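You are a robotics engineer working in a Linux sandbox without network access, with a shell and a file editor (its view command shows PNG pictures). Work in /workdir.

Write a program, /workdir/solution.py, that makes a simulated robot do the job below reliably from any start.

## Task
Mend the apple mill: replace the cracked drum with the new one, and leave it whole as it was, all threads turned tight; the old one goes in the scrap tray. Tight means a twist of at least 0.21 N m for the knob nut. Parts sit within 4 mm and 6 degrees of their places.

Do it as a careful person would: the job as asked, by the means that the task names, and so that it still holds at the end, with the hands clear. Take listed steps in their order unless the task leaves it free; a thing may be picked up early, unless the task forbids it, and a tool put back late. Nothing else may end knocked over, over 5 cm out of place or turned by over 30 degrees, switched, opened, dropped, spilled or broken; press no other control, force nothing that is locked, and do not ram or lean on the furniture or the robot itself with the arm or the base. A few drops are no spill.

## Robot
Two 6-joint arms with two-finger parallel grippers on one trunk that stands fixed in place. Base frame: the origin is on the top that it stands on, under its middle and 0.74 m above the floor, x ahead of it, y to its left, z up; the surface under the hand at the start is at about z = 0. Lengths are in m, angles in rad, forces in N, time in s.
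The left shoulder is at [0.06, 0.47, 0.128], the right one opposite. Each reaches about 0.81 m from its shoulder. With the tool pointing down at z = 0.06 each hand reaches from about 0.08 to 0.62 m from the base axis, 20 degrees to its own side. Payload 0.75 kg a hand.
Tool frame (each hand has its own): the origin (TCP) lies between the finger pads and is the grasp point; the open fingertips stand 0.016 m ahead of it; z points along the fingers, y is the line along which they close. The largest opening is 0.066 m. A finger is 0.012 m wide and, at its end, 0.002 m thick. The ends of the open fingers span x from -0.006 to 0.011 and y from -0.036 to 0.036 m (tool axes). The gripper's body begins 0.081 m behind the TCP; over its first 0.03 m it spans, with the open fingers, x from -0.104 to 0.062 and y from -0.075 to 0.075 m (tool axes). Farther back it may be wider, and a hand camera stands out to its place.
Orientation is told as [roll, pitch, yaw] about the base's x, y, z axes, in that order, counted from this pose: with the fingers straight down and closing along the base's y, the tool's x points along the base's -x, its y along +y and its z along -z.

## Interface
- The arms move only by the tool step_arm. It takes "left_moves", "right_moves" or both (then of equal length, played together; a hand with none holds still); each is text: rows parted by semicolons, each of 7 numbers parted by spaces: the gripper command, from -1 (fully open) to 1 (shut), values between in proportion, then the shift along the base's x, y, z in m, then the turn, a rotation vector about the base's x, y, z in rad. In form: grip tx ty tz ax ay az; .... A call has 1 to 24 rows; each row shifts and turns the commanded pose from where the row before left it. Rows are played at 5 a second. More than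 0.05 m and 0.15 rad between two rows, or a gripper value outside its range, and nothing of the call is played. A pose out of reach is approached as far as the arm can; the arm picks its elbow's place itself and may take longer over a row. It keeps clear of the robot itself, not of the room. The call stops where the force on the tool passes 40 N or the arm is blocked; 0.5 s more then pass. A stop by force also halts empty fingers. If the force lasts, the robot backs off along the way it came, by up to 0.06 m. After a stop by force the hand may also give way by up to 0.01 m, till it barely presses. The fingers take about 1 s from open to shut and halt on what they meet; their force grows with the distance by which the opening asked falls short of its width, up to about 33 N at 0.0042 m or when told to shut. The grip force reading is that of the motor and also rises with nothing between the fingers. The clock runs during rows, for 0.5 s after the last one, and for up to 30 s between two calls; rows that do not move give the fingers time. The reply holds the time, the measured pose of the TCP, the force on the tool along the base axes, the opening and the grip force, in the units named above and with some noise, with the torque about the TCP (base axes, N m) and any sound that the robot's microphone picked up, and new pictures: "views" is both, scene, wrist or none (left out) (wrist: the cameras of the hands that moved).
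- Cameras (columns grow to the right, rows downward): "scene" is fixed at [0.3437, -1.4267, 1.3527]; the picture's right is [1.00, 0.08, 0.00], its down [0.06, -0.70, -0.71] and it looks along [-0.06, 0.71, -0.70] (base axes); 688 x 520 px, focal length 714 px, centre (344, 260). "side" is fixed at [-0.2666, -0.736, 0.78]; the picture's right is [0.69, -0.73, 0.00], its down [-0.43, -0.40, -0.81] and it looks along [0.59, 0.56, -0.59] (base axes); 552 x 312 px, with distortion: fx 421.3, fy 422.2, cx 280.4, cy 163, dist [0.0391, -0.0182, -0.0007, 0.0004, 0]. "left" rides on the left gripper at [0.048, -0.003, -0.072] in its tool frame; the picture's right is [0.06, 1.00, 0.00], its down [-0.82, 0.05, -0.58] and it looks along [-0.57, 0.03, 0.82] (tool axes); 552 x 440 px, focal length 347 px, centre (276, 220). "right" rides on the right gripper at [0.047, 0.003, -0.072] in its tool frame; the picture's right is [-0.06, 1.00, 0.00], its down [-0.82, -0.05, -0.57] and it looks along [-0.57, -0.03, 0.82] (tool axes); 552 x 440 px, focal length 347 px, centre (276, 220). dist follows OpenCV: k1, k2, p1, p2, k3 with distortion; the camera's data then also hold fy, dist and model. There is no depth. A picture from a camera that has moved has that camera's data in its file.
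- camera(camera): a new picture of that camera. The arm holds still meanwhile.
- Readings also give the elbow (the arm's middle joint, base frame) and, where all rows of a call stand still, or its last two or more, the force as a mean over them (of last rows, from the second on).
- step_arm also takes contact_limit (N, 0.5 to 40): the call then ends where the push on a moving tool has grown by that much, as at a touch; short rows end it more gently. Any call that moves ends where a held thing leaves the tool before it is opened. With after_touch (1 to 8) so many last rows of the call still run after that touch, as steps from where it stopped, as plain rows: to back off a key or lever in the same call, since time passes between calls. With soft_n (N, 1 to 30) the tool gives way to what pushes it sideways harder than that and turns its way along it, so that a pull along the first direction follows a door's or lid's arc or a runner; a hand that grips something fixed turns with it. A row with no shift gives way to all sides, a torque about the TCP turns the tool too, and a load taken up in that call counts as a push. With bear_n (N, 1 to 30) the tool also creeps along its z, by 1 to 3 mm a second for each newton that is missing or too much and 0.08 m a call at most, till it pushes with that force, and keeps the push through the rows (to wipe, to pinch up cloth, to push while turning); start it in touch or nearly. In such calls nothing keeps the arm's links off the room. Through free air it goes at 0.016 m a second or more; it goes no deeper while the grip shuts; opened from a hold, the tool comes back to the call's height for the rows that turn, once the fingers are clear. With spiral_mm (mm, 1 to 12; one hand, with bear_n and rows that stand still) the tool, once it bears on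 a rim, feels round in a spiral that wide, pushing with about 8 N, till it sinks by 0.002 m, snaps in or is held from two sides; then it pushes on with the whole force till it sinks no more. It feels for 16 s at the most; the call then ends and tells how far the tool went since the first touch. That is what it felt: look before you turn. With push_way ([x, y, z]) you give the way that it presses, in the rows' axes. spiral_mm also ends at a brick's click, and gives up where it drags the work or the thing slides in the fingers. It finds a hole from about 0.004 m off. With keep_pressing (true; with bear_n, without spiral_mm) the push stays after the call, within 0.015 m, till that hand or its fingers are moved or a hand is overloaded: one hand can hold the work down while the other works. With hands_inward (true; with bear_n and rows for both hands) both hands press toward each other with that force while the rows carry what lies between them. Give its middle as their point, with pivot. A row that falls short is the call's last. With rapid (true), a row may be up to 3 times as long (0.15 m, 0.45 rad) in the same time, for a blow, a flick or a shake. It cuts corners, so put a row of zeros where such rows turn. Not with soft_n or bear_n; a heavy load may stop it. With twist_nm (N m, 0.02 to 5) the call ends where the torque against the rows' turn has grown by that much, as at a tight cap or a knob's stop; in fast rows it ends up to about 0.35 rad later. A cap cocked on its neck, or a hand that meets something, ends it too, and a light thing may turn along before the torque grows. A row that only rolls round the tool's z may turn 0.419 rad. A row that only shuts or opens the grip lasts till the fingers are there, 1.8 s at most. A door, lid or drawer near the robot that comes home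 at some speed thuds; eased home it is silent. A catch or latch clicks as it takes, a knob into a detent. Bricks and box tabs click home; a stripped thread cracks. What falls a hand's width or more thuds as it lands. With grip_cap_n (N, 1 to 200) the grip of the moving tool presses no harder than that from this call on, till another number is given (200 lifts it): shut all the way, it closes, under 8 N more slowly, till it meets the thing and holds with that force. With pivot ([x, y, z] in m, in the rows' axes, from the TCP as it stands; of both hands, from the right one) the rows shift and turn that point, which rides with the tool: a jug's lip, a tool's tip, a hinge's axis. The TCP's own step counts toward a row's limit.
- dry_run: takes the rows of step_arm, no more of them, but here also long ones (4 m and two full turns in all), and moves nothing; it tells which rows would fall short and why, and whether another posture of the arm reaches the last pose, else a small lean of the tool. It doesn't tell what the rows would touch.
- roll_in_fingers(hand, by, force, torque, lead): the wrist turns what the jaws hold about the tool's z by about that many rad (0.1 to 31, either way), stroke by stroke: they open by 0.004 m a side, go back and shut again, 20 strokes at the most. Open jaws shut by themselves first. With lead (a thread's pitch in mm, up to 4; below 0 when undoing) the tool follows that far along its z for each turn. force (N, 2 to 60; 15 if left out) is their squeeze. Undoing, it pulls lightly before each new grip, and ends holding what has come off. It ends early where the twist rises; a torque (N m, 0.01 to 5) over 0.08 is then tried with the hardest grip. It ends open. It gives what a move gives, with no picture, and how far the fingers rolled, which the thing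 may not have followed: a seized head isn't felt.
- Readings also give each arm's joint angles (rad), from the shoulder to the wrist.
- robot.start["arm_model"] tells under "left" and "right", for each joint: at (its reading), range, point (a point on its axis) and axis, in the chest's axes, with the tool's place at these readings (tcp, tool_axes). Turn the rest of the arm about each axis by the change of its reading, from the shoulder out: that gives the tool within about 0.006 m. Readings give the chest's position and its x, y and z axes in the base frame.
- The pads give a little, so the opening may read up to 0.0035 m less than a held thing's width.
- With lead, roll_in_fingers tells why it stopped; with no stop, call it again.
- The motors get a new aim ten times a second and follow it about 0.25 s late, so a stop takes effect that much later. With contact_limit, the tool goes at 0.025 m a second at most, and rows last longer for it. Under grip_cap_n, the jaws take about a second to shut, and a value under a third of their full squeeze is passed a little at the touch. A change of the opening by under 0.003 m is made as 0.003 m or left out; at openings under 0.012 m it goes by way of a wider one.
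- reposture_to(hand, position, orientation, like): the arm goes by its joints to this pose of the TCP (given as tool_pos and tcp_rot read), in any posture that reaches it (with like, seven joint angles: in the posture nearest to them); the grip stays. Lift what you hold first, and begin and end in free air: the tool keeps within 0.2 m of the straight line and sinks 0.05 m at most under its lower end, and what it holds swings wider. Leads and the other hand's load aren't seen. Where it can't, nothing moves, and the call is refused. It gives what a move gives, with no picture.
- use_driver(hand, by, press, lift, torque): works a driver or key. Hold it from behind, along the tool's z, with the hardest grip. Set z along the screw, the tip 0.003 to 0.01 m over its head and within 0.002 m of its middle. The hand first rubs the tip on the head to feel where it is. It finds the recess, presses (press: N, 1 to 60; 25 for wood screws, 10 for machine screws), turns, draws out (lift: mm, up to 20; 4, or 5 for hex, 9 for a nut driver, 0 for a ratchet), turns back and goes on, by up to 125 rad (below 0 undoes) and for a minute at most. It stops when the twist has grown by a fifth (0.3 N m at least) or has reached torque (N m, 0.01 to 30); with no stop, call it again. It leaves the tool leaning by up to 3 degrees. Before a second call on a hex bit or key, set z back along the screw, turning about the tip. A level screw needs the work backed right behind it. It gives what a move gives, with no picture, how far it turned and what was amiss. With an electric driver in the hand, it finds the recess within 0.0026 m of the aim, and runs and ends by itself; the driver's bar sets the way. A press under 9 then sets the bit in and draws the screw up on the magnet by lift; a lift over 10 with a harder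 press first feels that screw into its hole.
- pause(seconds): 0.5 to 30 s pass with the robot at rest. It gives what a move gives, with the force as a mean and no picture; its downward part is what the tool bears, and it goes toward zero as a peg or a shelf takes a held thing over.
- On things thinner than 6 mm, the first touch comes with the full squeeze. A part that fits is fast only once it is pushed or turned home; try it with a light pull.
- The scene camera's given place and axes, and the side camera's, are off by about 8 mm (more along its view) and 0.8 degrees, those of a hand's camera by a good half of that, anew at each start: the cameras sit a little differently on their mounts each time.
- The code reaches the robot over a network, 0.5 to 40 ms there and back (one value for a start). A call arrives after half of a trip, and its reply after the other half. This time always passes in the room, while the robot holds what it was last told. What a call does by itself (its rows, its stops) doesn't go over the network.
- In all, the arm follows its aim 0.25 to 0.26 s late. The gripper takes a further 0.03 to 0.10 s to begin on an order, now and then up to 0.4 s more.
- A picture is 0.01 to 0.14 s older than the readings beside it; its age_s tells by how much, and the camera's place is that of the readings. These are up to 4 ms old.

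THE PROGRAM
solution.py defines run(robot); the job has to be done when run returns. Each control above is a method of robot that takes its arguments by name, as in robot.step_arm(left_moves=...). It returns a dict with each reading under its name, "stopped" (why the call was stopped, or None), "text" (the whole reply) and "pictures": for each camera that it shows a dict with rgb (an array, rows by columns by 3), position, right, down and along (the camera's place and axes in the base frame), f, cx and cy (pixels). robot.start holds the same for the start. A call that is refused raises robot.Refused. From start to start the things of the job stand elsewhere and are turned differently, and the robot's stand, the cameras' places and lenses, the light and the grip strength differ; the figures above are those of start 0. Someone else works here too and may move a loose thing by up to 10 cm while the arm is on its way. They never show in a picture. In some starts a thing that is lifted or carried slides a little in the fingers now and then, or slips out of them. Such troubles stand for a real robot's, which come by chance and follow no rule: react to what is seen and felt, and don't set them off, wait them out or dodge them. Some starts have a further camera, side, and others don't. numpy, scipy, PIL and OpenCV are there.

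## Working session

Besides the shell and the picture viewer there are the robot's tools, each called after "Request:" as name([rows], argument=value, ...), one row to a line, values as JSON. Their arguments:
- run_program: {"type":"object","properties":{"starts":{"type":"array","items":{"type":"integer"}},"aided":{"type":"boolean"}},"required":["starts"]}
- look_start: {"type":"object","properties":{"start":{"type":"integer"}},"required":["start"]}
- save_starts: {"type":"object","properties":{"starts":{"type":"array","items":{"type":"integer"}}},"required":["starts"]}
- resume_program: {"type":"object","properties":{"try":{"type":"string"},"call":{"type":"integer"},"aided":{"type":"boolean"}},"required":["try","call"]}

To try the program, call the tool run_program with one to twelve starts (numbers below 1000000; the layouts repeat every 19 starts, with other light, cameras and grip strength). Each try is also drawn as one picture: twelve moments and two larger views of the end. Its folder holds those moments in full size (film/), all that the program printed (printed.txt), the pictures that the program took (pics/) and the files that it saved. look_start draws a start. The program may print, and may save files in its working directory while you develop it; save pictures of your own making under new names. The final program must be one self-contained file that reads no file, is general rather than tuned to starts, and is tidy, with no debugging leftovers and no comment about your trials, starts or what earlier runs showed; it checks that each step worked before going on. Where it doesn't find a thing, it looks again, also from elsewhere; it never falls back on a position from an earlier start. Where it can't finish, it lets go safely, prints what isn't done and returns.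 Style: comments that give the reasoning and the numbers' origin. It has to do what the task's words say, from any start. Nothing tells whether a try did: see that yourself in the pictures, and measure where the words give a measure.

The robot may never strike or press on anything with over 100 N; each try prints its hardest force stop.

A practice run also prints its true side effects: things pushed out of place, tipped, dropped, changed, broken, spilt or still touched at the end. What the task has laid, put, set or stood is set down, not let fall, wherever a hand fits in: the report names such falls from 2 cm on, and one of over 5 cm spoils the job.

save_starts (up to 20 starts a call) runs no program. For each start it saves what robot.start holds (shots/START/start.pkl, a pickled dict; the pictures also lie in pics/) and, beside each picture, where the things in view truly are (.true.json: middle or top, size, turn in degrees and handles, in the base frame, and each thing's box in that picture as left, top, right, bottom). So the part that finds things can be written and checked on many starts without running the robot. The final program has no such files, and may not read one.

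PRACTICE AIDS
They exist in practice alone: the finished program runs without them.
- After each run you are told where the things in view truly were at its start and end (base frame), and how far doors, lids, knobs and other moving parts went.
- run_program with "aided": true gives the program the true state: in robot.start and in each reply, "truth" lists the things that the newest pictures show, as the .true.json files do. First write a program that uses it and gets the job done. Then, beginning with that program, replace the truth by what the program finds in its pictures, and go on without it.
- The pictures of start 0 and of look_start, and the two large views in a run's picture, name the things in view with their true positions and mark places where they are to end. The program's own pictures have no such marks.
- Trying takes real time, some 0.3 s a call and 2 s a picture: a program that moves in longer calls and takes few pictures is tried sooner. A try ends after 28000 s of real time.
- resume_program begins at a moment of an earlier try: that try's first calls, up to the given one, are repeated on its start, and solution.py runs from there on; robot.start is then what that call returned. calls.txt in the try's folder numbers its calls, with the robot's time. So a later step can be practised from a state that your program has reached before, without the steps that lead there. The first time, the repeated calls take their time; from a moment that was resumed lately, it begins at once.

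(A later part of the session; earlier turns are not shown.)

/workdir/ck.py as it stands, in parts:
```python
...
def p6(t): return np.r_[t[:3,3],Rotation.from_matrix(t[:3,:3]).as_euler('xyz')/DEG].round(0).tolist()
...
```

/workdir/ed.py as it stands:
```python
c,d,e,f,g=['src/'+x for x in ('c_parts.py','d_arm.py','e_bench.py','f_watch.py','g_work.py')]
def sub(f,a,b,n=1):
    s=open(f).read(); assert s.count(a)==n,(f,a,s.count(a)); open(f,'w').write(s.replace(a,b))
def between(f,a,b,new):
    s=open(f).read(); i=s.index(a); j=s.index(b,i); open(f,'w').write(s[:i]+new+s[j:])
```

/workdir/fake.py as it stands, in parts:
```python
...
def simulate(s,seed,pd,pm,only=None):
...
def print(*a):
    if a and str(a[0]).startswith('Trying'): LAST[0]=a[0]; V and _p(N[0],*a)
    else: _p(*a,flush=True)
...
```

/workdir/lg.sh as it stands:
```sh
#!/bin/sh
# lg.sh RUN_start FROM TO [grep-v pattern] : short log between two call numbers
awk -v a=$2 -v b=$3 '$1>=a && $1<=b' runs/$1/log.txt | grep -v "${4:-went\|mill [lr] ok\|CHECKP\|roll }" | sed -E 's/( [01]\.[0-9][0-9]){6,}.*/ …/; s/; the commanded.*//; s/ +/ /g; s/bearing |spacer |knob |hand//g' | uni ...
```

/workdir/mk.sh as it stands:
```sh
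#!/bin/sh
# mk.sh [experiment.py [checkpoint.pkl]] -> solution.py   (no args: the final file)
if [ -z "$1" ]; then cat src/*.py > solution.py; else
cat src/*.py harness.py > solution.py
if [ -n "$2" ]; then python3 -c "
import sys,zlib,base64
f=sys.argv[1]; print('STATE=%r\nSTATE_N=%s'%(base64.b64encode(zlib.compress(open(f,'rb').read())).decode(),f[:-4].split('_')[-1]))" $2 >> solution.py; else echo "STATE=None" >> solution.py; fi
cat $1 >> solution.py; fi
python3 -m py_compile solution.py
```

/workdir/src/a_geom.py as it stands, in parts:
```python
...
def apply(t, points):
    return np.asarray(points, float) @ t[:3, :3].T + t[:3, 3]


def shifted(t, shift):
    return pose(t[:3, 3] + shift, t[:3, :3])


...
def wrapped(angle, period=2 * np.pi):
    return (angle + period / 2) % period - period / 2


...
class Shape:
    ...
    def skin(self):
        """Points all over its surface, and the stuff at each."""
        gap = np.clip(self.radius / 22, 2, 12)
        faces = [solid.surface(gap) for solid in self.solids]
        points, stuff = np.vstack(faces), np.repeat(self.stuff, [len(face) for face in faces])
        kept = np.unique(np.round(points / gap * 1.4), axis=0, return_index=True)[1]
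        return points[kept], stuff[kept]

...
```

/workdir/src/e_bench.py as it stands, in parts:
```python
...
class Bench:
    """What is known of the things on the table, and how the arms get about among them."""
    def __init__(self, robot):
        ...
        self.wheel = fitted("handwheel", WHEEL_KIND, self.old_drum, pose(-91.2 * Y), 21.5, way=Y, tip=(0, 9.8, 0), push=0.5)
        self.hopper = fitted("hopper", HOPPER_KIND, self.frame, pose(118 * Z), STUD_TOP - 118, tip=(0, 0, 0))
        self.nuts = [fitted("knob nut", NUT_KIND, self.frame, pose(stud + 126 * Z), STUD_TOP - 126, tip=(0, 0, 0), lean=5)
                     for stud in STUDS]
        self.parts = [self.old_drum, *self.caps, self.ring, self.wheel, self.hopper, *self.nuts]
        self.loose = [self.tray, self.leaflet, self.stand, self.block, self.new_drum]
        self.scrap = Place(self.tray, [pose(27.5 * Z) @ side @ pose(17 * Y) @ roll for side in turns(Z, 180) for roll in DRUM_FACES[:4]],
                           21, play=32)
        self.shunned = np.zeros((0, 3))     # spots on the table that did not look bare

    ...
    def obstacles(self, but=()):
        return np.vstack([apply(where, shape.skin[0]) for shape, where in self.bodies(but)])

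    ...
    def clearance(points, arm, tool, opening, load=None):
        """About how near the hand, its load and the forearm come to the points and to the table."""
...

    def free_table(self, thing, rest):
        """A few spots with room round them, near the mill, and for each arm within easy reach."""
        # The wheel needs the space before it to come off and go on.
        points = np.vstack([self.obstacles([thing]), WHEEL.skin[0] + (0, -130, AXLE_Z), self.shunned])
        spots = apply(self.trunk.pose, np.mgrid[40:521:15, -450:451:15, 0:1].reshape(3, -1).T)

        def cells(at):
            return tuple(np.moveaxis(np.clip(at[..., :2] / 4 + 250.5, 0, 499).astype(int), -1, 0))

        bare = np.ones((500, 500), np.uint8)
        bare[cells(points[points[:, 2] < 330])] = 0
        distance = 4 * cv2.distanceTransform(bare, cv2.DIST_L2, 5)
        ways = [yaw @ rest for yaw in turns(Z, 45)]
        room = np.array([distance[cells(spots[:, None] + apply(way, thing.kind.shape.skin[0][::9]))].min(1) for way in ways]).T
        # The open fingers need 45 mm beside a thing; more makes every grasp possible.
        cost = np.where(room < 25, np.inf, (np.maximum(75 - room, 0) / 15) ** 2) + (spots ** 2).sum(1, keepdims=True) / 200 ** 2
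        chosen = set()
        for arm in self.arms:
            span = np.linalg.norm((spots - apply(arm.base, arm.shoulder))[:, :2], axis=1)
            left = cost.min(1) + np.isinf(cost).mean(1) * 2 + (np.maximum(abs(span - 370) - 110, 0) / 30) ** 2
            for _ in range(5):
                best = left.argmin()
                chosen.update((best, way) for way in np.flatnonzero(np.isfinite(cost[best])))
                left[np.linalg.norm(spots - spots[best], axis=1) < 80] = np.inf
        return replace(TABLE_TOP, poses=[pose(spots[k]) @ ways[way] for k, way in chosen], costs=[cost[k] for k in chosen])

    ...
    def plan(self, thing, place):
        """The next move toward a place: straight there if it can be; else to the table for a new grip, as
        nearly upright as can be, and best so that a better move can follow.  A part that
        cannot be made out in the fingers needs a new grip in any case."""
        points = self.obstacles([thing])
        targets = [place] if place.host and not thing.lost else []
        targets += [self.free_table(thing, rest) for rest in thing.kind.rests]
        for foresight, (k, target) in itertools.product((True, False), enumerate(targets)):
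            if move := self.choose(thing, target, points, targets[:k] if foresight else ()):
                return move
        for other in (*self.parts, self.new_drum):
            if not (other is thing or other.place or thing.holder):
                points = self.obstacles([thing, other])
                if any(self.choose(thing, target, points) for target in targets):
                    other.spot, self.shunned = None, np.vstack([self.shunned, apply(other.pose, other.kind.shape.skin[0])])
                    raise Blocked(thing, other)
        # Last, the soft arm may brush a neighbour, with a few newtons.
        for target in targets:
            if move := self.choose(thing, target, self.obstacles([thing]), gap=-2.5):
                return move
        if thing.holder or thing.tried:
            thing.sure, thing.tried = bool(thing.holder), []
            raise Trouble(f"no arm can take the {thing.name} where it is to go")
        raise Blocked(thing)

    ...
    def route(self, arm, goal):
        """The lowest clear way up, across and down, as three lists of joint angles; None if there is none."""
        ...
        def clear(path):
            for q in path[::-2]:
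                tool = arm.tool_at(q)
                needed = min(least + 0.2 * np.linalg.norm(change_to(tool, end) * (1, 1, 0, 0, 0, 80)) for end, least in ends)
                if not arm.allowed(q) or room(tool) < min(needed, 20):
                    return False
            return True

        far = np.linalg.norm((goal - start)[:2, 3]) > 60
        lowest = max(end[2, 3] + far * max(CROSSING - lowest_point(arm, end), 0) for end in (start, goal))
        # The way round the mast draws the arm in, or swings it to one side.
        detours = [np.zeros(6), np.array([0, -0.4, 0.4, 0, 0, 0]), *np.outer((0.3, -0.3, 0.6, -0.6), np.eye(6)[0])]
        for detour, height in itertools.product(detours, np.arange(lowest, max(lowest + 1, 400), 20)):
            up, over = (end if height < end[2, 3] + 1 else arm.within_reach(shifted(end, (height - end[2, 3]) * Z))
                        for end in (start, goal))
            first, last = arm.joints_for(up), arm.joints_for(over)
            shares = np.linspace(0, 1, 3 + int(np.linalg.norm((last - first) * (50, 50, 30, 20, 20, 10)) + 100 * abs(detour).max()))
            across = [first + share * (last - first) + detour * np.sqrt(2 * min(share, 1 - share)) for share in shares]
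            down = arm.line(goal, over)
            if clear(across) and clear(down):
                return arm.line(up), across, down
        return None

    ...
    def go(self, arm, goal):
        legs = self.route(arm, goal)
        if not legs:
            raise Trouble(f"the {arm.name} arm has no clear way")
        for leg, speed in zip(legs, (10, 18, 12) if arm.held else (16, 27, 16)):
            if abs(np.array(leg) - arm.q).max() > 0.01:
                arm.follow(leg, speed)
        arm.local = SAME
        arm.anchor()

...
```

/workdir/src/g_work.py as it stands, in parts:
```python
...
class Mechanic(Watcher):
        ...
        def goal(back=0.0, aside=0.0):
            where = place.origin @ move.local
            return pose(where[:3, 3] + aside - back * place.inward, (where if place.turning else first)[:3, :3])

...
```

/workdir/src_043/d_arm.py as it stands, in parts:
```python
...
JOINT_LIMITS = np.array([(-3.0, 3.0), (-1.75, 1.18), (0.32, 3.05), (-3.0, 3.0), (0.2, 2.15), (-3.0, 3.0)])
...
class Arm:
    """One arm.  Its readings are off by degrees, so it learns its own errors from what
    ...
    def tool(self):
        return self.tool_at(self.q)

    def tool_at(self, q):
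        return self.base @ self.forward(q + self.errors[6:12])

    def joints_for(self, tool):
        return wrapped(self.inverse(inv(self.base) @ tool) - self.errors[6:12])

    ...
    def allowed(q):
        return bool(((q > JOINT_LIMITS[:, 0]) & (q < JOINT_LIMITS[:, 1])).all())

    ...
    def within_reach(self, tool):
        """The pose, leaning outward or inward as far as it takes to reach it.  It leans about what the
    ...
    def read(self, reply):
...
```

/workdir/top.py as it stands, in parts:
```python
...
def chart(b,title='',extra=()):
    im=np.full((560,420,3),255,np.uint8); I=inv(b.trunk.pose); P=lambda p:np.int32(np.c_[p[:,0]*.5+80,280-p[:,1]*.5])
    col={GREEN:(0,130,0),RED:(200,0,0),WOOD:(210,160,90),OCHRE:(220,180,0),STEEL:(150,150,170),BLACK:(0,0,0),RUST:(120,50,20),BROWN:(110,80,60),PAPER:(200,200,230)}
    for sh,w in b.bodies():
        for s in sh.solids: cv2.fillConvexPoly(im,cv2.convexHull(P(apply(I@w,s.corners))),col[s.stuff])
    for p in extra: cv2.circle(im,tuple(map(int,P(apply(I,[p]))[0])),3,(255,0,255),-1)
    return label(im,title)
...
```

Request:
resume_program(try="043_start55", call=299, aided=true)

```text
start 55: the program ran to its end; ended at 907 s after 134 calls; force stops 0; side effects: none; picture: runs/045_start55/film.png
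truly, at the start (base frame, m): new drum middle [0.244, 0.057, 0.024], turned 169.0 degrees; spacer ring middle [0.255, -0.133, 0.089], turned 90.0 degrees; handwheel middle [0.255, -0.164, 0.09], turned 90.0 degrees; bearing cap middle [0.255, -0.002, 0.104], turned -90.0 degrees; bearing cap middle [0.255, -0.118, 0.104], turned -90.0 degrees; wooden hopper middle [0.255, -0.06, 0.146], turned -90.0 degrees; knob nut middle [0.291, -0.002, 0.166], turned -90.0 degrees; knob nut middle [0.219, -0.118, 0.166], turned -90.0 degrees; cracked drum middle [0.255, -0.077, 0.09], turned -90.0 degrees; scrap tray inside top [0.43, 0.2, 0.004], turned -90.0 degrees; drum stand middle [0.27, 0.19, 0.018], turned -90.0 degrees; scrap tray middle [0.43, 0.2, 0.013], turned -90.0 degrees; slotted block middle [0.23, -0.322, 0.009], turned -90.0 degrees; leaflet middle [0.526, -0.305, 0.133], turned -99.0 degrees
truly, at the end (base frame, m): new drum middle [0.244, 0.057, 0.024], turned 169.0 degrees; spacer ring middle [0.255, -0.133, 0.089], turned 90.0 degrees; handwheel middle [0.255, -0.164, 0.09], turned 90.0 degrees; bearing cap middle [0.255, -0.002, 0.104], turned -90.0 degrees; bearing cap middle [0.255, -0.118, 0.104], turned -90.0 degrees; wooden hopper middle [0.051, 0.182, 0.028], turned -90.0 degrees; knob nut middle [0.092, -0.088, 0.04], turned -45.0 degrees; knob nut middle [0.11, -0.192, 0.04], turned 1.0 degrees; cracked drum middle [0.255, -0.077, 0.09], turned -90.0 degrees; scrap tray inside top [0.43, 0.2, 0.004], turned -90.0 degrees; slotted block middle [0.23, -0.322, 0.009], turned -90.0 degrees; leaflet middle [0.526, -0.305, 0.133], turned -99.0 degrees; drum stand middle [0.27, 0.19, 0.018], turned -90.0 degrees
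429 OK
```

```bash
cd /workdir; cat fake.py
```

```text
"""logic-only fake: python3 fake.py LAYOUT SEED [p_drop p_move]; exercises planning + recovery code paths"""
import sys,traceback,glob,json,pickle,time
exec(open('lib.py').read().replace("os.path.dirname(os.path.abspath(__file__))","'/workdir'"))
class R: Refused=KeyError
def world(s):
    r=R(); r.start=pickle.load(open(f'shots/{s}/start.pkl','rb')); b=Mechanic(r); T={}
    for f in glob.glob(f'shots/{s}/pics/*.true.json'):
        tr=json.load(open(f))
        for t in (tr if isinstance(tr,list) else tr.get('things',tr)):
            if 'centre' in t: T[t['name']]=t
    m=np.array(T['wooden hopper']['centre'])*1000*[1,1,0]; b.trunk.pose=pose(-m)
    def at(t,shape,dy,z=0):
        w=turned(Z,t['yaw']+dy); return pose((np.array(t['centre'])*1000-m-apply(w,shape.middle))*(1,1,0)+z*Z)@w
    get=lambda k:next((t for n,t in T.items() if k in n),None)
    b.tray.pose=pose((175,260,0)); b.block.pose=pose((-25,-262,0))
    b.stand.pose=at(get('stand'),STAND,90); d=get('new drum'); b.new_drum.pose=at(d,NEW_DRUM,90,d['centre'][2]*1000)@turned(Y,11.25)
    lf=get('leaflet'); b.leaflet.pose=at(lf,LEAFLET,0) if lf else pose((330,-340,0))@turned(Z,-90)
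    if abs(wrapped(yaw_of(b.leaflet.pose)+np.pi/2))>1: b.leaflet.pose=b.leaflet.pose@turned(Z,round((-90-yaw_of(b.leaflet.pose)/DEG)/90)*90)
    for a in b.arms: a.begin(b.trunk.pose); a.mount_mark=1
    return b
N=[0]; V=False
def say(*a):
    if V: print(N[0],*a)
def simulate(s,seed,pd,pm,only=None):
    b=world(s); rng=np.random.default_rng(seed); W={t:t.pose.copy() for t in (*b.parts,*b.loose,b.frame)}; H={}; ev=[]; N[0]=0
    Arm.friction=lambda s,q:(np.zeros(6),np.ones(6)*1e-6); Arm.anchor=lambda s:setattr(s,'aim',s.q)
    def free(t,w):
        pts=np.vstack([apply(W[o],o.kind.shape.skin[0]) for o in W if o is not t and not (o.place and o.place.host is t)]+[apply(b.trunk.pose,ROBOT.skin[0])]); pts=pts[pts[:,2]<200]
        return cKDTree(pts[:,:2]).query(apply(w,t.kind.shape.skin[0])[:,:2])[0].min()>8
    def play(arm,aims,**o):
        N[0]+=1; arm.aim=aims[-1]; arm.q=aims[-1].copy(); assert arm.allowed(arm.q),('limits',arm.q)
        if arm.grip<1: arm.opening=(1-arm.grip)*33; H.pop(arm,None)
        elif arm not in H:
            t=CURT[2]; near=apart(W[t],t.pose)[0]<5 and not arm.held; arm.opening=t.grasp.width if near else 0
            if near: H[arm]=(t,inv(arm.tool)@W[t])
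        if arm in H:
            t,rel=H[arm]; w=arm.tool@rel; low=apply(w,t.kind.shape.corners)[:,2].min(); back=max(-low,0)*Z
            if t.place and arm.held:
                a=min((t.place.origin@l-w)[:3,3]@t.place.inward for l in t.place.poses)
                if a<0: back=a*t.place.inward
            if back.any(): arm.q=arm.joints_for(shifted(arm.tool,back))
            W[t]=arm.tool@rel
            if arm.held and not t.place and len(aims)>5 and rng.random()<pd and (only is None or only in t.name):
                for _ in range(300):
                    k=rng.integers(len(t.kind.rests)); w=pose(W[t][:3,3]*(1,1,0)+rng.normal(size=3)*(50,50,0))@turned(Z,rng.uniform(0,360))@t.kind.rests[k]
                    if free(t,w): W[t]=w; del H[arm]; arm.opening=0; ev.append(f'drop {t.name} r{k}'); say(ev[-1],w[:3,3]); break
        if len(aims)>5 and rng.random()<pm:
            c=[t for t in W if (t.kind.ways or t is b.block) and not t.holder and not t.place and t not in [h[0] for h in H.values()]]; t=c[rng.integers(len(c))]
            for _ in range(50):
                d=unit(rng.normal(size=3)*(1,1,0))*rng.uniform(30,100); w=shifted(W[t],d)
                if free(t,w) and np.linalg.norm((arm.tool-W[t])[:3,3])>150:
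                    for o in W:
                        if o.place and o.place.host is t and not o.holder: W[o]=shifted(W[o],d)
                    W[t]=w; ev.append(f'move {t.name}'); say(ev[-1],w[:3,3]); break
        if arm.has_dropped(): raise Trouble(f"the {arm.held.name} has slipped out of the fingers")
    Arm.play=play
    class Vw(View):
        def __init__(s,arm): s.f,s.centre,s.size,s.camera,s.doubt,s.joints=347,np.array([276,220.]),np.array([552,440]),arm.tool@arm.mount,spread(.5,.1),arm.q; s.blind=np.zeros((440,552),bool); s.looks=np.full((1,440,552),255,np.uint8)
        def table_tint(s,*a): return np.zeros(3)
    def look(arm): N[0]+=1; return Vw(arm)
    Arm.look=look; Watcher.sight_mill=lambda *a:True
    def vis(view,t):
        p,d=view.project(apply(W[t],t.kind.shape.skin[0][::7])); return (view.shows(p)&(d>20)).mean()>.1
    def loc(view,shape,where,cov,others=(),tries=3):
        for t in W:
            if t.kind.shape is shape and vis(view,t):
                for tw in t.kind.twins:
                    c=change_to(W[t]@tw,where)
                    if c@np.linalg.solve(cov+spread(.5,.5),c)<16: return Sighting(W[t]@tw,spread(.2,.2),None,None,.9,100)
        return Sighting(where,cov,None,None,.1,5)
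    def likely(views,shape,rests,middle,radius,bodies,number): return [W[t] for t in W if t.kind.shape is shape and np.linalg.norm((W[t][:3,3]-middle)[:2])<radius and not any(sh is shape and apart(w,W[t])[0]<8 for sh,w in bodies)]
    globals().update(locate=loc,likely_poses=likely,tumbled_poses=lambda *a:[])
    CURT=[None]
    def unscrew(s,arm,nut):
        s.grip_nut(arm,nut,0,0); W[nut]=arm.tool@inv(nut.grasp.tool); H[arm]=(nut,inv(nut.grasp.tool)); s.hold(arm,nut,inv(nut.grasp.tool))
    def start_thread(s,arm,place,goal):
        n=arm.held; s.line_up(arm,place,goal,place.depth+5,0); arm.slide(goal(8)@inv(n.pose)); s.let_go(arm)
    def screw(s,arm,nut): W[nut]=nut.pose=nut.place.seat; nut.tight=True
    Mechanic.unscrew,Mechanic.start_thread,Mechanic.screw=unscrew,start_thread,screw
    ch=CH
    def choose(s,t,p):
        CURT[2]=t; r=ch(s,t,p); p=r.place
        if r and t.holder: ev.append('%s>%s'%(t.name.split()[-1],p.host.name.split()[-1] if p.host else 'table')) if p.host is not CURT[1].host else None
        if r: say(' choose',t.name,p.host and p.host.name,r.arm.name,'e %.1f %.1f'%(r.arm.effort(t.where@r.grasp.tool),r.arm.effort(p.origin@r.local@r.twin@r.grasp.tool)))
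        return r
    Bench.plan=choose
    try:
        for k,(t,p) in enumerate(b.steps()):
            CURT[:]=t,p,t; say('STEP',k,t.name); b.bring(t,p)
        b.stand_clear(); res='DONE'
    except Trouble as e:
        res=f'FAIL {k} {e}: {LAST[0]}'; b.stand_clear()
    except Exception: res='CRASH '+traceback.format_exc()[-700:]
    return f'{s} {seed} {res} n={N[0]} {ev}'
CH=Bench.plan; LAST=['']; _p=print
def print(*a):
    if a and str(a[0]).startswith('Trying'): LAST[0]=a[0]; V and _p(N[0],*a)
    else: _p(*a,flush=True)
if __name__=='__main__':
    a=sys.argv[1:]; L=range(19) if a[0]=='all' else list(map(int,a[0].split(','))); V=len(L)==1
    for s in L: t0=time.time(); print(simulate(s,int(a[1])+s,float(a[2]),float(a[3]),*a[4:]),'%.0fs'%(time.time()-t0))
```

```bash
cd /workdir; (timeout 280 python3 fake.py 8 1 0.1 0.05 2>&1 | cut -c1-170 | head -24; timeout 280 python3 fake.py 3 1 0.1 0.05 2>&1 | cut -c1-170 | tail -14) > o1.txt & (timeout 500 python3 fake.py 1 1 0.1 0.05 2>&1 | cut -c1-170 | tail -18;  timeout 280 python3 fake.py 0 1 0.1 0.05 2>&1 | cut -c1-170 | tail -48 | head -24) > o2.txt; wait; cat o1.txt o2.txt
```

```text
0 STEP 0 knob nut
0  choose knob nut None right e 2.2 0.0
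12  choose knob nut None right e 3.7 0.0
15 drop knob nut r1 [-128.69  -31.11    7.9 ]
15 Trying again: the knob nut has slipped out of the fingers.
27  choose knob nut None right e 3.4 0.1
36  choose knob nut None right e 3.4 0.1
37 drop knob nut r1 [-180.9  -122.96    7.9 ]
37 Trying again: the knob nut has slipped out of the fingers.
41 Trying again: the right arm does not reach so far.
41 Trying again: the right arm does not reach so far.
41 Trying again: the right arm does not reach so far.
41 Trying again: the right arm does not reach so far.
41 Trying again: the right arm does not reach so far.
41 Trying again: the right arm does not reach so far.
41 Trying again: the right arm does not reach so far.
41 Trying again: the right arm does not reach so far.
41 Trying again: the right arm does not reach so far.
41 Trying again: the right arm does not reach so far.
41 Trying again: the right arm does not reach so far.
41 Trying again: the right arm does not reach so far.
41 Trying again: the right arm does not reach so far.
41 Trying again: the right arm does not reach so far.
41 Trying again: the right arm does not reach so far.
89  choose hopper None right e 1.0 0.0
90 drop hopper r0 [-299.43 -360.45    0.  ]
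90 Trying again: the hopper has slipped out of the fingers.
140 move slotted block [   4.18 -221.17    0.  ]
181 Trying again: the hopper is nowhere to be seen.
244 move hopper [-274.42 -341.5     0.  ]
259 move slotted block [   4.89 -294.74    0.  ]
268 Trying again: the hopper is nowhere to be seen.
352 move knob nut [ 69.59 106.96  -1.  ]
355 Trying again: the hopper is nowhere to be seen.
362 move hopper [-266.53 -260.9     0.  ]
364 move new drum [-226.24  167.6    24.  ]
442 Trying again: the hopper is nowhere to be seen.
3 4 FAIL 2 the hopper could not be put in its place: Trying again: the hopper is nowhere to be seen. n=444 ['drop knob nut r0', 'move slotted block', 'drop hopper r0', 'm
317  choose bearing cap mill right e 0.0 0.0
326  choose bearing cap mill right e 0.0 0.0
348 STEP 10 bearing cap
348  choose bearing cap mill right e 4.0 0.0
358  choose bearing cap mill right e 3.9 0.0
362 drop bearing cap r5 [ -95.55 -122.65   28.  ]
362 Trying again: the bearing cap has slipped out of the fingers.
380 move handwheel [ 124.46 -224.23   49.79]
404 move knob nut [124.15   9.01  -1.  ]
457 move knob nut [-177.59 -179.27   -1.  ]
468 Trying again: the bearing cap is nowhere to be seen.
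496 move slotted block [ -80.49 -267.26    0.  ]
570 Trying again: the bearing cap is nowhere to be seen.
586 move slotted block [   8.07 -255.03    0.  ]
672 Trying again: the bearing cap is nowhere to be seen.
721 move bearing cap [ -99.17 -208.54   28.  ]
773 Trying again: the bearing cap is nowhere to be seen.
1 2 FAIL 10 the bearing cap could not be put in its place: Trying again: the bearing cap is nowhere to be seen. n=775 ['drop spacer ring r1', 'move knob nut', 'drop beari
224 move bearing cap [ 153.28 -309.41    0.  ]
269 move new drum [317.11  50.35  24.  ]
308 move knob nut [ 185.04 -121.09   -1.  ]
326  choose bearing cap None right e 0.2 0.0
327 move bearing cap [-178.99  -16.33    6.85]
335 Trying again: the fingers closed to 0 mm, which is not the bearing cap's width.
339 move knob nut [184.26 -76.26  -1.  ]
340  choose bearing cap None right e 0.0 0.0
349 Trying again: the fingers closed to 0 mm, which is not the bearing cap's width.
354  choose bearing cap None right e 0.2 0.0
363 Trying again: the fingers closed to 0 mm, which is not the bearing cap's width.
368  choose bearing cap None right e 0.4 0.4
377 Trying again: the fingers closed to 0 mm, which is not the bearing cap's width.
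382  choose bearing cap None right e 0.4 0.4
391 Trying again: the fingers closed to 0 mm, which is not the bearing cap's width.
396  choose bearing cap None right e 1.0 0.4
405 Trying again: the fingers closed to 0 mm, which is not the bearing cap's width.
410  choose bearing cap None right e 0.4 0.4
419 Trying again: the fingers closed to 0 mm, which is not the bearing cap's width.
424  choose bearing cap None right e 0.4 0.4
433 Trying again: the fingers closed to 0 mm, which is not the bearing cap's width.
434 move new drum [355.14  75.55  24.  ]
438  choose bearing cap None right e 0.4 0.4
447 Trying again: the fingers closed to 0 mm, which is not the bearing cap's width.
```

```bash
cd /workdir && sed -i 's/for tw in t.kind.twins:/for tw in (*t.kind.twins,*t.kind.alikes):/' fake.py && cat > t14.py <<'E'
import sys
exec(open('fake.py').read().split("if __name__")[0])
_f=Arm.follow; done=[]
def follow(arm,path,*a,**k):
    if arm.allowed(arm.q) and not arm.allowed(path[-1]) and not done:
        done.append(1); traceback.print_stack(limit=6); print(arm.q,path[-1],JOINT_LIMITS.T,arm.tool[:3,3],arm.tool_at(path[-1])[:3,3])
    return _f(arm,path,*a,**k)
Arm.follow=follow
print(simulate(8,9,.1,.05))
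E
python3 t14.py 2>&1 | cut -c1-170 | head -30; sed -n 1,23p src/d_arm.py; sed -n 88,119p src/d_arm.py
```

```text
  File "/workdir/src/g_work.py", line 324, in bring
    self.make_sure(needed)
  File "/workdir/src/f_watch.py", line 238, in make_sure
    self.search(thing)
  File "/workdir/src/f_watch.py", line 221, in search
    self.travel(arm, tool)
  File "/workdir/src/e_bench.py", line 356, in travel
    self.go(arm, goal)
  File "/workdir/src/e_bench.py", line 364, in go
    arm.follow(leg, speed)
  File "/workdir/t14.py", line 6, in follow
    done.append(1); traceback.print_stack(limit=6); print(arm.q,path[-1],JOINT_LIMITS.T,arm.tool[:3,3],arm.tool_at(path[-1])[:3,3])
[ 1.91  0.03  1.9  -0.74  1.55 -2.82] [ 1.91 -0.01  1.35 -0.82  1.98  3.04] [[-3.   -1.75  0.32 -3.    0.2  -3.  ]
 [ 3.    1.18  3.05  3.    2.15  3.  ]] [-167.85  -81.39  182.07] [-167.85  -81.39  357.22]
8 9 FAIL 0 the knob nut could not be put in its place: Trying again: the right arm does not reach so far. n=44 ['drop knob nut r1', 'drop knob nut r1']


# ------------------------------------------------------------------ the arms

UPPER_ARM, ELBOW_OFFSET, FOREARM, WRIST = 300.0, 59.55, 300.0, 199.7   # from the arm model
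JOINT_LIMITS = np.array([(-3.0, 3.0), (-1.75, 1.18), (0.32, 3.05), (-3.0, 3.0), (0.2, 2.15), (-3.0, 3.0)])
# The elbow reads 0.2 when the arm is straight; the robot follows well only from 13 degrees more.
# Folded farther than the other limit, the arm brings the hand against its own foot.
LEAST_BEND, MOST_BEND = 0.42, 2.6
# Fitted to slow moves both ways, in rad: how far each joint sags behind its aim for each
# metre of the lever that the arm's weight has on it, and how far the aim must lead before
# friction lets it move, without load and for each metre of that lever.
SAG = np.array([0, 55.0, 36.0, 70.0, 30.0, 0]) / 1000
DRAG = np.array([2.0, 4.7, 2.0, 2.7, 2.9, 2.4]) / 1000
DRAG_BY_LOAD = np.array([0, 28.0, 13.0, 0, 30.0, 0]) / 1000
WIDEST = 66.0
# The doubt about an arm before it has looked: where its base stands in the mill's frame,
# the zero of each joint, and the camera's seat on the hand.
ARM_DOUBT = np.r_[[20.0] * 3, 1 * DEG, 1 * DEG, 4 * DEG, [3 * DEG] * 6, [4.0] * 3, [0.4 * DEG] * 3]
# What those terms leave unexplained at the tool.
ARM_SCATTER = spread(0.7, 0.25)


        return elbow, elbow + fore[:, 2] * FOREARM, np.array([about_z, upper[:, 1], upper[:, 1], fore @ about_z, bent[:, 1], bent[:, 2]])

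    def inverse(self, tool):
        """Elbow-up joint angles for a pose; past full reach the arm is just stretched."""
        wrist = tool[:3, 3] - WRIST * tool[:3, 2] - self.shoulder
        upper, span = np.hypot(UPPER_ARM, ELBOW_OFFSET), np.linalg.norm(wrist)
        bend = np.arccos(np.clip((span ** 2 - upper ** 2 - FOREARM ** 2) / (2 * upper * FOREARM), -1, 1))
        kink, heading = np.arctan2(ELBOW_OFFSET, UPPER_ARM), np.arctan2(wrist[1], wrist[0])
        lift = np.arccos(wrist[2] / span) - np.arctan2(FOREARM * np.sin(bend), upper + FOREARM * np.cos(bend)) - kink
        hand = (turn(Z * heading) @ turn(Y * (lift + bend + kink))).T @ tool[:3, :3]
        roll = -self.side * np.arctan2(hand[2, 1], -hand[2, 0])
        return np.array([-self.side * heading, lift, bend + kink, -self.side * np.arctan2(hand[1, 2], hand[0, 2]),
                         np.arccos(np.clip(hand[2, 2], -1, 1)), roll])

    @property
    def base(self):
        return self.local @ nudged(self.first_base, self.errors[:6])

    @property
    def mount(self):
        return nudged(self.first_mount, self.errors[12:])

    @property
    def tool(self):
        return self.tool_at(self.q)

    def tool_at(self, q):
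        return self.base @ self.forward(q + self.errors[6:12])

    def joints_for(self, tool):
        return wrapped(self.inverse(inv(self.base) @ tool) - self.errors[6:12])
```

```bash
cd /workdir && cat > e8.py <<'E'
exec(open('ed.py').read())
sub(e,'''        far = np.linalg.norm((goal - start)[:2, 3]) > 60
''','''        def raised(end, height):
            if height < end[2, 3] + 1:
                return end
            q, roll = arm.joints_for(arm.within_reach(shifted(end, (height - end[2, 3]) * Z))), arm.joints_for(end)[5]
            # The hand keeps its heading on the way only as long as the wrist keeps off its stop.
            return arm.tool_at(np.r_[q[:5], np.clip(roll + wrapped(q[5] - roll), -2.95, 2.95)])

        far = np.linalg.norm((goal - start)[:2, 3]) > 60
''')
sub(e,'''            up, over = (end if height < end[2, 3] + 1 else arm.within_reach(shifted(end, (height - end[2, 3]) * Z))
                        for end in (start, goal))
''','''            up, over = raised(start, height), raised(goal, height)
''')
E
python3 e8.py; ./mk.sh exp21.py; (timeout 570 python3 fake.py 0,1,2,3,4,5,6,7,8,9 1 0.1 0.02 > o1.txt 2>&1 & timeout 570 python3 fake.py 10,11,12,13,14,15,16,17,18 1 0.1 0.02 > o2.txt 2>&1; wait); cat o1.txt o2.txt | cut -c1-150 | head -30
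```

```text
0 1 DONE n=914 ['move new drum', 'drop bearing cap r3', 'drop bearing cap r0', 'drop cracked drum r0', 'drop cracked drum r0', 'move handwheel', 'cap>
1 2 DONE n=663 ['drop spacer ring r1', 'drop spacer ring r1', 'drop bearing cap r1', 'cap>table', 'drop bearing cap r1', 'cap>table', 'drop bearing ca
2 3 DONE n=1269 ['drop knob nut r0', 'drop bearing cap r3', 'drop cracked drum r0', 'drop new drum r0', 'move hopper', 'drop spacer ring r1', 'ring>ta
3 4 FAIL 2 the hopper could not be put in its place: Trying again: the right arm has no clear way. n=134 ['drop knob nut r0', 'drop hopper r3'] 187s
10 11 FAIL 13 the hopper could not be put in its place: Trying again: the right arm has no clear way. n=1788 ['drop knob nut r0', 'drop knob nut r2', 
11 12 FAIL 15 the knob nut could not be put in its place: Trying again: the knob nut has slipped out of the fingers. n=1274 ['move slotted block', 'dr
```

```bash
cd /workdir && cat > t14.py <<'E'
import sys
exec(open('ck.py').read())
_g=Bench.go; done=[]
class End(Exception): pass
def go(b,arm,goal):
    if not b.route(arm,goal):
        traceback.print_stack(limit=4); print(arm.name,arm.held and arm.held.name,'q',arm.q,'from',p6(arm.tool),'to',p6(goal),arm.joints_for(goal))
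        pts=b.obstacles([arm.held]); print('room',[b.clearance(pts,arm,t,arm.opening,arm.held) for t in (arm.tool,goal)])
        for h in range(0,300,20):
            t=arm.within_reach(shifted(arm.tool,h*Z)); u=arm.within_reach(shifted(goal,h*Z)); print(h,arm.joints_for(t),'%.0f'%b.clearance(pts,arm,t,arm.opening,arm.held),arm.joints_for(u),'%.0f'%b.clearance(pts,arm,u,arm.opening,arm.held))
        Image.fromarray(chart(b,'',[arm.tool[:3,3],goal[:3,3]])).save('v/a.png'); sys.exit()
    _g(b,arm,goal)
Bench.go=go; V=True
print(simulate(int(sys.argv[1]),int(sys.argv[2]),.1,.02))
E
timeout 500 python3 t14.py 3 4 2>&1 | cut -c1-170 | tail -36
```

```text
40  choose knob nut None left e 0.0 0.0
54 STEP 1 knob nut
54  choose knob nut None right e 0.2 0.0
66  choose knob nut None right e 0.4 0.0
80 STEP 2 hopper
80  choose hopper None right e 0.4 0.0
89  choose hopper None right e 1.0 0.0
93 drop hopper r3 [-253.77 -328.01   64.85]
93 Trying again: the hopper has slipped out of the fingers.
119  choose hopper None right e 4.2 4.3
129  choose hopper None right e 4.1 4.3
  File "/workdir/src/g_work.py", line 332, in bring
    self.put(thing, self.plan(thing, place))
  File "/workdir/src/g_work.py", line 98, in put
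    self.travel(arm, arm.within_reach(goal(CROSSING) @ inv(thing.pose)))
  File "/workdir/src/e_bench.py", line 362, in travel
    self.go(arm, goal)
  File "/workdir/t14.py", line 7, in go
    traceback.print_stack(limit=4); print(arm.name,arm.held and arm.held.name,'q',arm.q,'from',p6(arm.tool),'to',p6(goal),arm.joints_for(goal))
right hopper q [ 2.77 -0.23  2.39 -0.59  1.66 -0.07] from [-278.0, -359.0, 141.0, -147.0, -40.0, -21.0] to [-167.0, -291.0, 195.0, 154.0, 42.0, -63.0] [ 0.76 -0.4   2.31 
room [np.float64(20.00156836271364), 40.0]
0 [ 2.77 -0.23  2.39 -0.59  1.66 -0.07] 20 [ 0.76 -0.4   2.31  0.78  1.59 -1.59] 40
20 [ 2.77 -0.28  2.35 -0.6   1.73 -0.12] 40 [ 0.76 -0.42  2.25  0.78  1.64 -1.54] 40
40 [ 2.77 -0.31  2.3  -0.6   1.79 -0.16] 40 [ 0.76 -0.44  2.2   0.78  1.69 -1.49] 40
60 [ 2.77 -0.34  2.26 -0.62  1.86 -0.21] 40 [ 0.76 -0.45  2.14  0.79  1.74 -1.44] 40
80 [ 2.77 -0.36  2.2  -0.63  1.92 -0.25] 40 [ 0.76 -0.45  2.08  0.8   1.79 -1.39] 40
100 [ 2.77 -0.38  2.15 -0.65  1.97 -0.3 ] 40 [ 0.76 -0.45  2.01  0.81  1.84 -1.34] 40
120 [ 2.77 -0.39  2.09 -0.67  2.03 -0.34] 40 [ 0.76 -0.45  1.94  0.83  1.88 -1.29] 40
140 [ 2.77 -0.4   2.03 -0.69  2.08 -0.39] 40 [ 0.76 -0.44  1.87  0.84  1.93 -1.23] 40
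160 [-2.97 -0.54  2.38 -0.89  2.16  0.58] 40 [ 0.76 -0.43  1.79  0.86  1.97 -1.18] 40
180 [-2.97 -0.55  2.32 -0.93  2.21  0.51] 40 [ 0.76 -0.42  1.71  0.89  2.01 -1.13] 40
200 [-2.97 -0.57  2.26 -0.98  2.25  0.43] 40 [ 0.76 -0.4   1.63  0.91  2.05 -1.07] 40
220 [-2.97 -0.57  2.2  -1.03  2.29  0.36] 40 [ 0.76 -0.37  1.54  0.94  2.09 -1.01] 40
240 [-2.97 -0.57  2.14 -1.08  2.32  0.28] 40 [ 0.71 -0.39  1.51  1.01  2.09 -1.04] 40
260 [-2.97 -0.57  2.07 -1.14  2.35  0.2 ] 40 [ 0.66 -0.4   1.49  1.08  2.09 -1.06] 40
280 [-2.97 -0.56  2.   -1.2   2.37  0.11] 40 [ 0.62 -0.39  1.46  1.15  2.1  -1.07] 40
```

```bash
cd /workdir && cat > e9.py <<'E'
exec(open('ed.py').read())
sub(e,'''        if not legs:
            raise Trouble''','''        if not legs:
            if arm.held:
                # The next plan then takes the part to some other spot on the table, for a new grip.
                arm.held.lost = True
                self.shun(arm.held, goal @ arm.held.pose)
            raise Trouble''')
sub(e,'''                    other.spot, self.shunned = None, np.vstack([self.shunned, apply(other.pose, other.kind.shape.skin[0])])
''','''                    self.shun(other, other.pose)
''')
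sub(e,'''    def free_table(self''','''    def shun(self, thing, where):
        thing.spot, self.shunned = None, np.vstack([self.shunned, apply(where, thing.kind.shape.skin[0])])

    def free_table(self''')
sub(e,"# spots on the table that did not look bare","# spots on the table that did not look bare, or have proved bad")
E
python3 e9.py; ./mk.sh exp21.py; (timeout 400 python3 fake.py 3 1 0.1 0.02 2>&1 | cut -c1-150 | sed -n 12,40p)
```

```text
80  choose hopper None right e 0.4 0.0
89  choose hopper None right e 1.0 0.0
93 drop hopper r3 [-253.77 -328.01   64.85]
93 Trying again: the hopper has slipped out of the fingers.
119  choose hopper None right e 4.2 4.3
129  choose hopper None right e 4.1 4.3
129 Trying again: the right arm has no clear way.
129  choose hopper None right e 4.1 4.0
144  choose hopper None right e 4.0 4.3
154  choose hopper None right e 4.0 4.3
169  choose hopper None right e 1.5 3.5
170 move slotted block [ -27.62 -330.49    0.  ]
179  choose hopper None right e 1.4 3.5
194 STEP 3 handwheel
194  choose handwheel None right e 0.0 0.0
204  choose handwheel None right e 0.0 0.0
219 STEP 4 spacer ring
219  choose spacer ring None right e 0.6 0.6
227  choose spacer ring None right e 0.6 0.6
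241 STEP 5 bearing cap
241  choose bearing cap None left e 0.0 0.4
252  choose bearing cap None left e 0.0 0.4
266 STEP 6 bearing cap
266  choose bearing cap None right e 0.0 0.0
277  choose bearing cap None right e 0.0 0.0
282 drop bearing cap r1 [-124.68  -46.89   51.5 ]
282 Trying again: the bearing cap has slipped out of the fingers.
287 move knob nut [191.95  17.16  -1.  ]
322  choose bearing cap None right e 0.0 0.0
```

Request:
resume_program(try="043_start50", call=509, aided=true)

```text
start 50: the program ran to its end; ended at 1251 s after 131 calls; force stops 0; side effects: none; picture: runs/046_start50/film.png
truly, at the start (base frame, m): new drum middle [0.126, -0.058, 0.024], turned -104.0 degrees; spacer ring middle [0.255, -0.133, 0.089], turned 90.0 degrees; handwheel middle [0.255, -0.164, 0.09], turned 90.0 degrees; bearing cap middle [0.255, -0.002, 0.104], turned -90.0 degrees; bearing cap middle [0.255, -0.118, 0.104], turned -90.0 degrees; wooden hopper middle [0.255, -0.06, 0.146], turned -90.0 degrees; knob nut middle [0.291, -0.002, 0.166], turned -90.0 degrees; knob nut middle [0.219, -0.118, 0.166], turned -90.0 degrees; cracked drum middle [0.255, -0.077, 0.09], turned -90.0 degrees; scrap tray inside top [0.43, 0.2, 0.004], turned -90.0 degrees; slotted block middle [0.23, -0.322, 0.009], turned -90.0 degrees; drum stand middle [0.27, 0.19, 0.018], turned -90.0 degrees; scrap tray middle [0.43, 0.2, 0.013], turned -90.0 degrees; leaflet middle [0.559, -0.371, 0.133], turned -75.0 degrees
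truly, at the end (base frame, m): new drum middle [0.126, -0.058, 0.024], turned -104.0 degrees; spacer ring middle [0.362, -0.288, 0.012], turned -180.0 degrees; handwheel middle [0.343, -0.411, 0.049], turned -1.0 degrees; bearing cap middle [0.063, 0.207, 0.014], turned -90.0 degrees; bearing cap middle [0.045, -0.168, 0.014], turned 0.0 degrees; wooden hopper middle [0.318, 0.444, 0.028], turned 90.0 degrees; knob nut middle [0.093, 0.098, 0.04], turned -135.0 degrees; knob nut middle [0.122, -0.227, 0.04], turned -90.0 degrees; cracked drum middle [0.432, 0.205, 0.027], turned -90.0 degrees; scrap tray inside top [0.431, 0.206, 0.004], turned -90.0 degrees; leaflet middle [0.559, -0.371, 0.133], turned -75.0 degrees; slotted block middle [0.229, -0.324, 0.009], turned -92.0 degrees; drum stand middle [0.27, 0.19, 0.018], turned -90.0 degrees
636 OK
```

Request:
resume_program(try="043_start58", call=845, aided=true)

```text
start 58: the program ran to its end; ended at 1987 s after 260 calls; force stops 0; side effects: none; picture: runs/047_start58/film.png
truly, at the start (base frame, m): new drum middle [0.04, 0.18, 0.03], turned -148.0 degrees; spacer ring middle [0.205, -0.133, 0.089], turned 90.0 degrees; handwheel middle [0.205, -0.164, 0.09], turned 90.0 degrees; bearing cap middle [0.205, -0.002, 0.104], turned -90.0 degrees; bearing cap middle [0.205, -0.118, 0.104], turned -90.0 degrees; wooden hopper middle [0.205, -0.06, 0.146], turned -90.0 degrees; knob nut middle [0.241, -0.002, 0.166], turned -90.0 degrees; knob nut middle [0.169, -0.118, 0.166], turned -90.0 degrees; scrap tray inside top [0.38, 0.2, 0.004], turned -90.0 degrees; scrap tray middle [0.38, 0.2, 0.013], turned -90.0 degrees; drum stand middle [0.104, 0.21, 0.018], turned -56.0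 degrees; slotted block middle [0.18, -0.322, 0.009], turned -90.0 degrees; leaflet middle [0.5, -0.39, 0.133], turned -87.0 degrees
truly, at the end (base frame, m): new drum middle [0.205, -0.075, 0.09], turned -90.0 degrees; handwheel middle [0.205, -0.163, 0.089], turned 180.0 degrees; bearing cap middle [0.206, -0.001, 0.104], turned -90.0 degrees; bearing cap middle [0.205, -0.118, 0.104], turned -89.0 degrees; wooden hopper middle [0.319, 0.449, 0.028], turned -90.0 degrees; knob nut middle [0.036, -0.135, 0.04], turned -90.0 degrees; knob nut middle [0.366, -0.103, 0.04], turned -90.0 degrees; scrap tray inside top [0.38, 0.2, 0.004], turned -90.0 degrees; leaflet middle [0.5, -0.39, 0.133], turned -87.0 degrees; slotted block middle [0.18, -0.322, 0.009], turned -90.0 degrees
1100 OK
```

```bash
cd /workdir; grep -h "PRINT\|choose\|find" runs/046_start50/log.txt runs/047_start58/log.txt | cut -c1-170 | head -40; ./lg.sh 047_start58 845 880 "mill|went" | cut -c1-170 | head -20
```

```text
526   find OLD_DRUM [109.6 56.7 19.6 1.2 -70.1 -23.3] 0.31 0.44 0.40 0.31 0.14 0.19 0.17 0.13 0.16 0.17 0.19 0.16 0.17 0.08 0.18 0.07 0.19 0.10 0.19 0.09 0.20 0.11 0.15 0
530 PRINT Trying again: the hopper is in the way to the cracked drum.
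530  choose hopper -> table left from [151.4 16.1 46.3 -179.8 -14.8 -90.0] e1.9 to [65.8 548.8 47.4 180.0 -15.0 180.0] e0.4 1.9s
542 PRINT Trying again: the left arm does not reach so far.
544  choose hopper -> table left from [185.8 6.7 47.2 180.0 -29.8 -99.1] e2.8 to [65.5 548.8 46.8 180.0 -30.0 180.0] e1.4 1.8s
559  choose hopper -> table left from [183.2 7.1 64.0 179.7 -29.8 -99.0] e2.9 to [64.5 548.8 46.2 180.0 -30.0 180.0] e1.4 1.6s
604  choose cracked drum -> scrap tray left from [111.5 57.5 28.3 170.9 -29.7 -107.4] e1.5 to [176.2 286.5 32.4 -179.9 -29.4 -89.8] e1.4 0.5s
622  choose cracked drum -> scrap tray left from [113.8 55.6 44.7 170.3 -28.9 -106.9] e1.5 to [176.2 286.8 32.5 -179.9 -29.4 -89.8] e1.4 0.1s
636 PRINT OK
847  choose handwheel -> new drum right from [-147.3 -163.6 92.3 -179.4 5.0 1.1] e0.1 to [-2.5 -90.9 139.3 179.6 -18.7 0.2] e0.6 1.6s
862  choose handwheel -> new drum right from [-148.7 -164.1 110.3 -179.8 16.2 0.2] e0.4 to [-2.4 -90.9 139.8 179.6 -18.7 0.2] e0.6 1.2s
1060 PRINT Trying again: the handwheel does not go in.
1061  choose handwheel -> table right from [11.4 -115.6 133.2 -177.7 -13.7 -2.0] e0.3 to [-166.3 -164.8 95.7 -176.4 -25.4 -2.6] e1.1 1.2s
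1069 PRINT Trying again: the handwheel has shifted in the fingers.
1069  choose handwheel -> new drum right from [-140.9 -165.2 109.2 -178.5 10.3 -2.0] e0.2 to [36.7 -91.6 120.0 -179.1 24.1 -1.5] e0.9 1.2s
1100 PRINT OK
847 choose wheel -> new drum right from [-147.3 -163.6 92.3 -179.4 5.0 1.1] e0.1 to [-2.5 -90.9 139.3 179.6 -18.7 0.2] e0.6 1.6s
852 went r [-142.9 -164.0 142.1 -179.4 5.0 1.1] miss [-0.3 -0.4 -1.2 -0.1 -0.1 0.1]
853 see wheel ok 0.52/97 0.62 WIDE d [-10.6 -0.4 1.4 -0.6 9.7 -1.0] err [-1.3 0.1 -0.3] y0.0 t90 
856 see wheel ok 0.66/136 0.72 d [0.7 -0.1 1.0 0.0 1.4 -0.0] err [-0.6 0.0 0.6] y0.0 t90 
861 closed 11.5 F 33
862 push miss [0.1 -0.6 -0.2 -0.1 -0.1 -0.1] F [0.4 1.7 -6.7]
862 choose wheel -> new drum right from [-148.7 -164.1 110.3 -179.8 16.2 0.2] e0.4 to [-2.4 -90.9 139.8 179.6 -18.7 0.2] e0.6 1.2s
866 went r [-2.4 -135.6 140.1 179.6 -18.7 0.2] miss [-0.6 -0.2 1.6 0.1 -0.0 0.4]
867 mill r ok 0.90/190 jump [-0.3 0.7 0.5 -0.4 -0.2 -0.2]
867 held wheel ok 0.76/116 0.73 d [0.4 0.3 -0.3 -0.3 -2.5 0.3] err [-0.7 0.2 0.5] y0.0 t89 
867 see new drum ok 0.62/38 0.00 d [-0.1 0.6 -0.8 0.2 -0.2 -0.3] err [0.3 0.2 0.1] y-90.0 t11 
874 mill r ok 0.84/229 jump [0.3 0.3 -0.4 0.0 -0.1 -0.1]
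874 held wheel ok 0.71/113 0.77 d [0.2 0.0 -0.1 -0.1 4.9 -0.0] err [-0.4 0.8 0.4] y0.0 t90 
874 see new drum ok 0.66/78 0.00 d [0.2 -0.1 -0.3 -0.0 -0.1 -0.0] err [0.5 0.1 -0.2] y-90.0 t11 
880 mill r ok 0.85/232 jump [-0.3 0.1 0.1 -0.0 0.0 0.0]
880 held wheel ok 0.74/115 0.79 d [-0.1 -0.1 0.1 0.1 -1.8 0.0] err [-0.2 0.2 0.1] y0.0 t90 
880 see new drum ok 0.75/90 0.00 d [-0.1 0.2 -0.3 0.0 -0.1 0.1] err [0.4 0.4 -0.5] y-90.0 t11 
```

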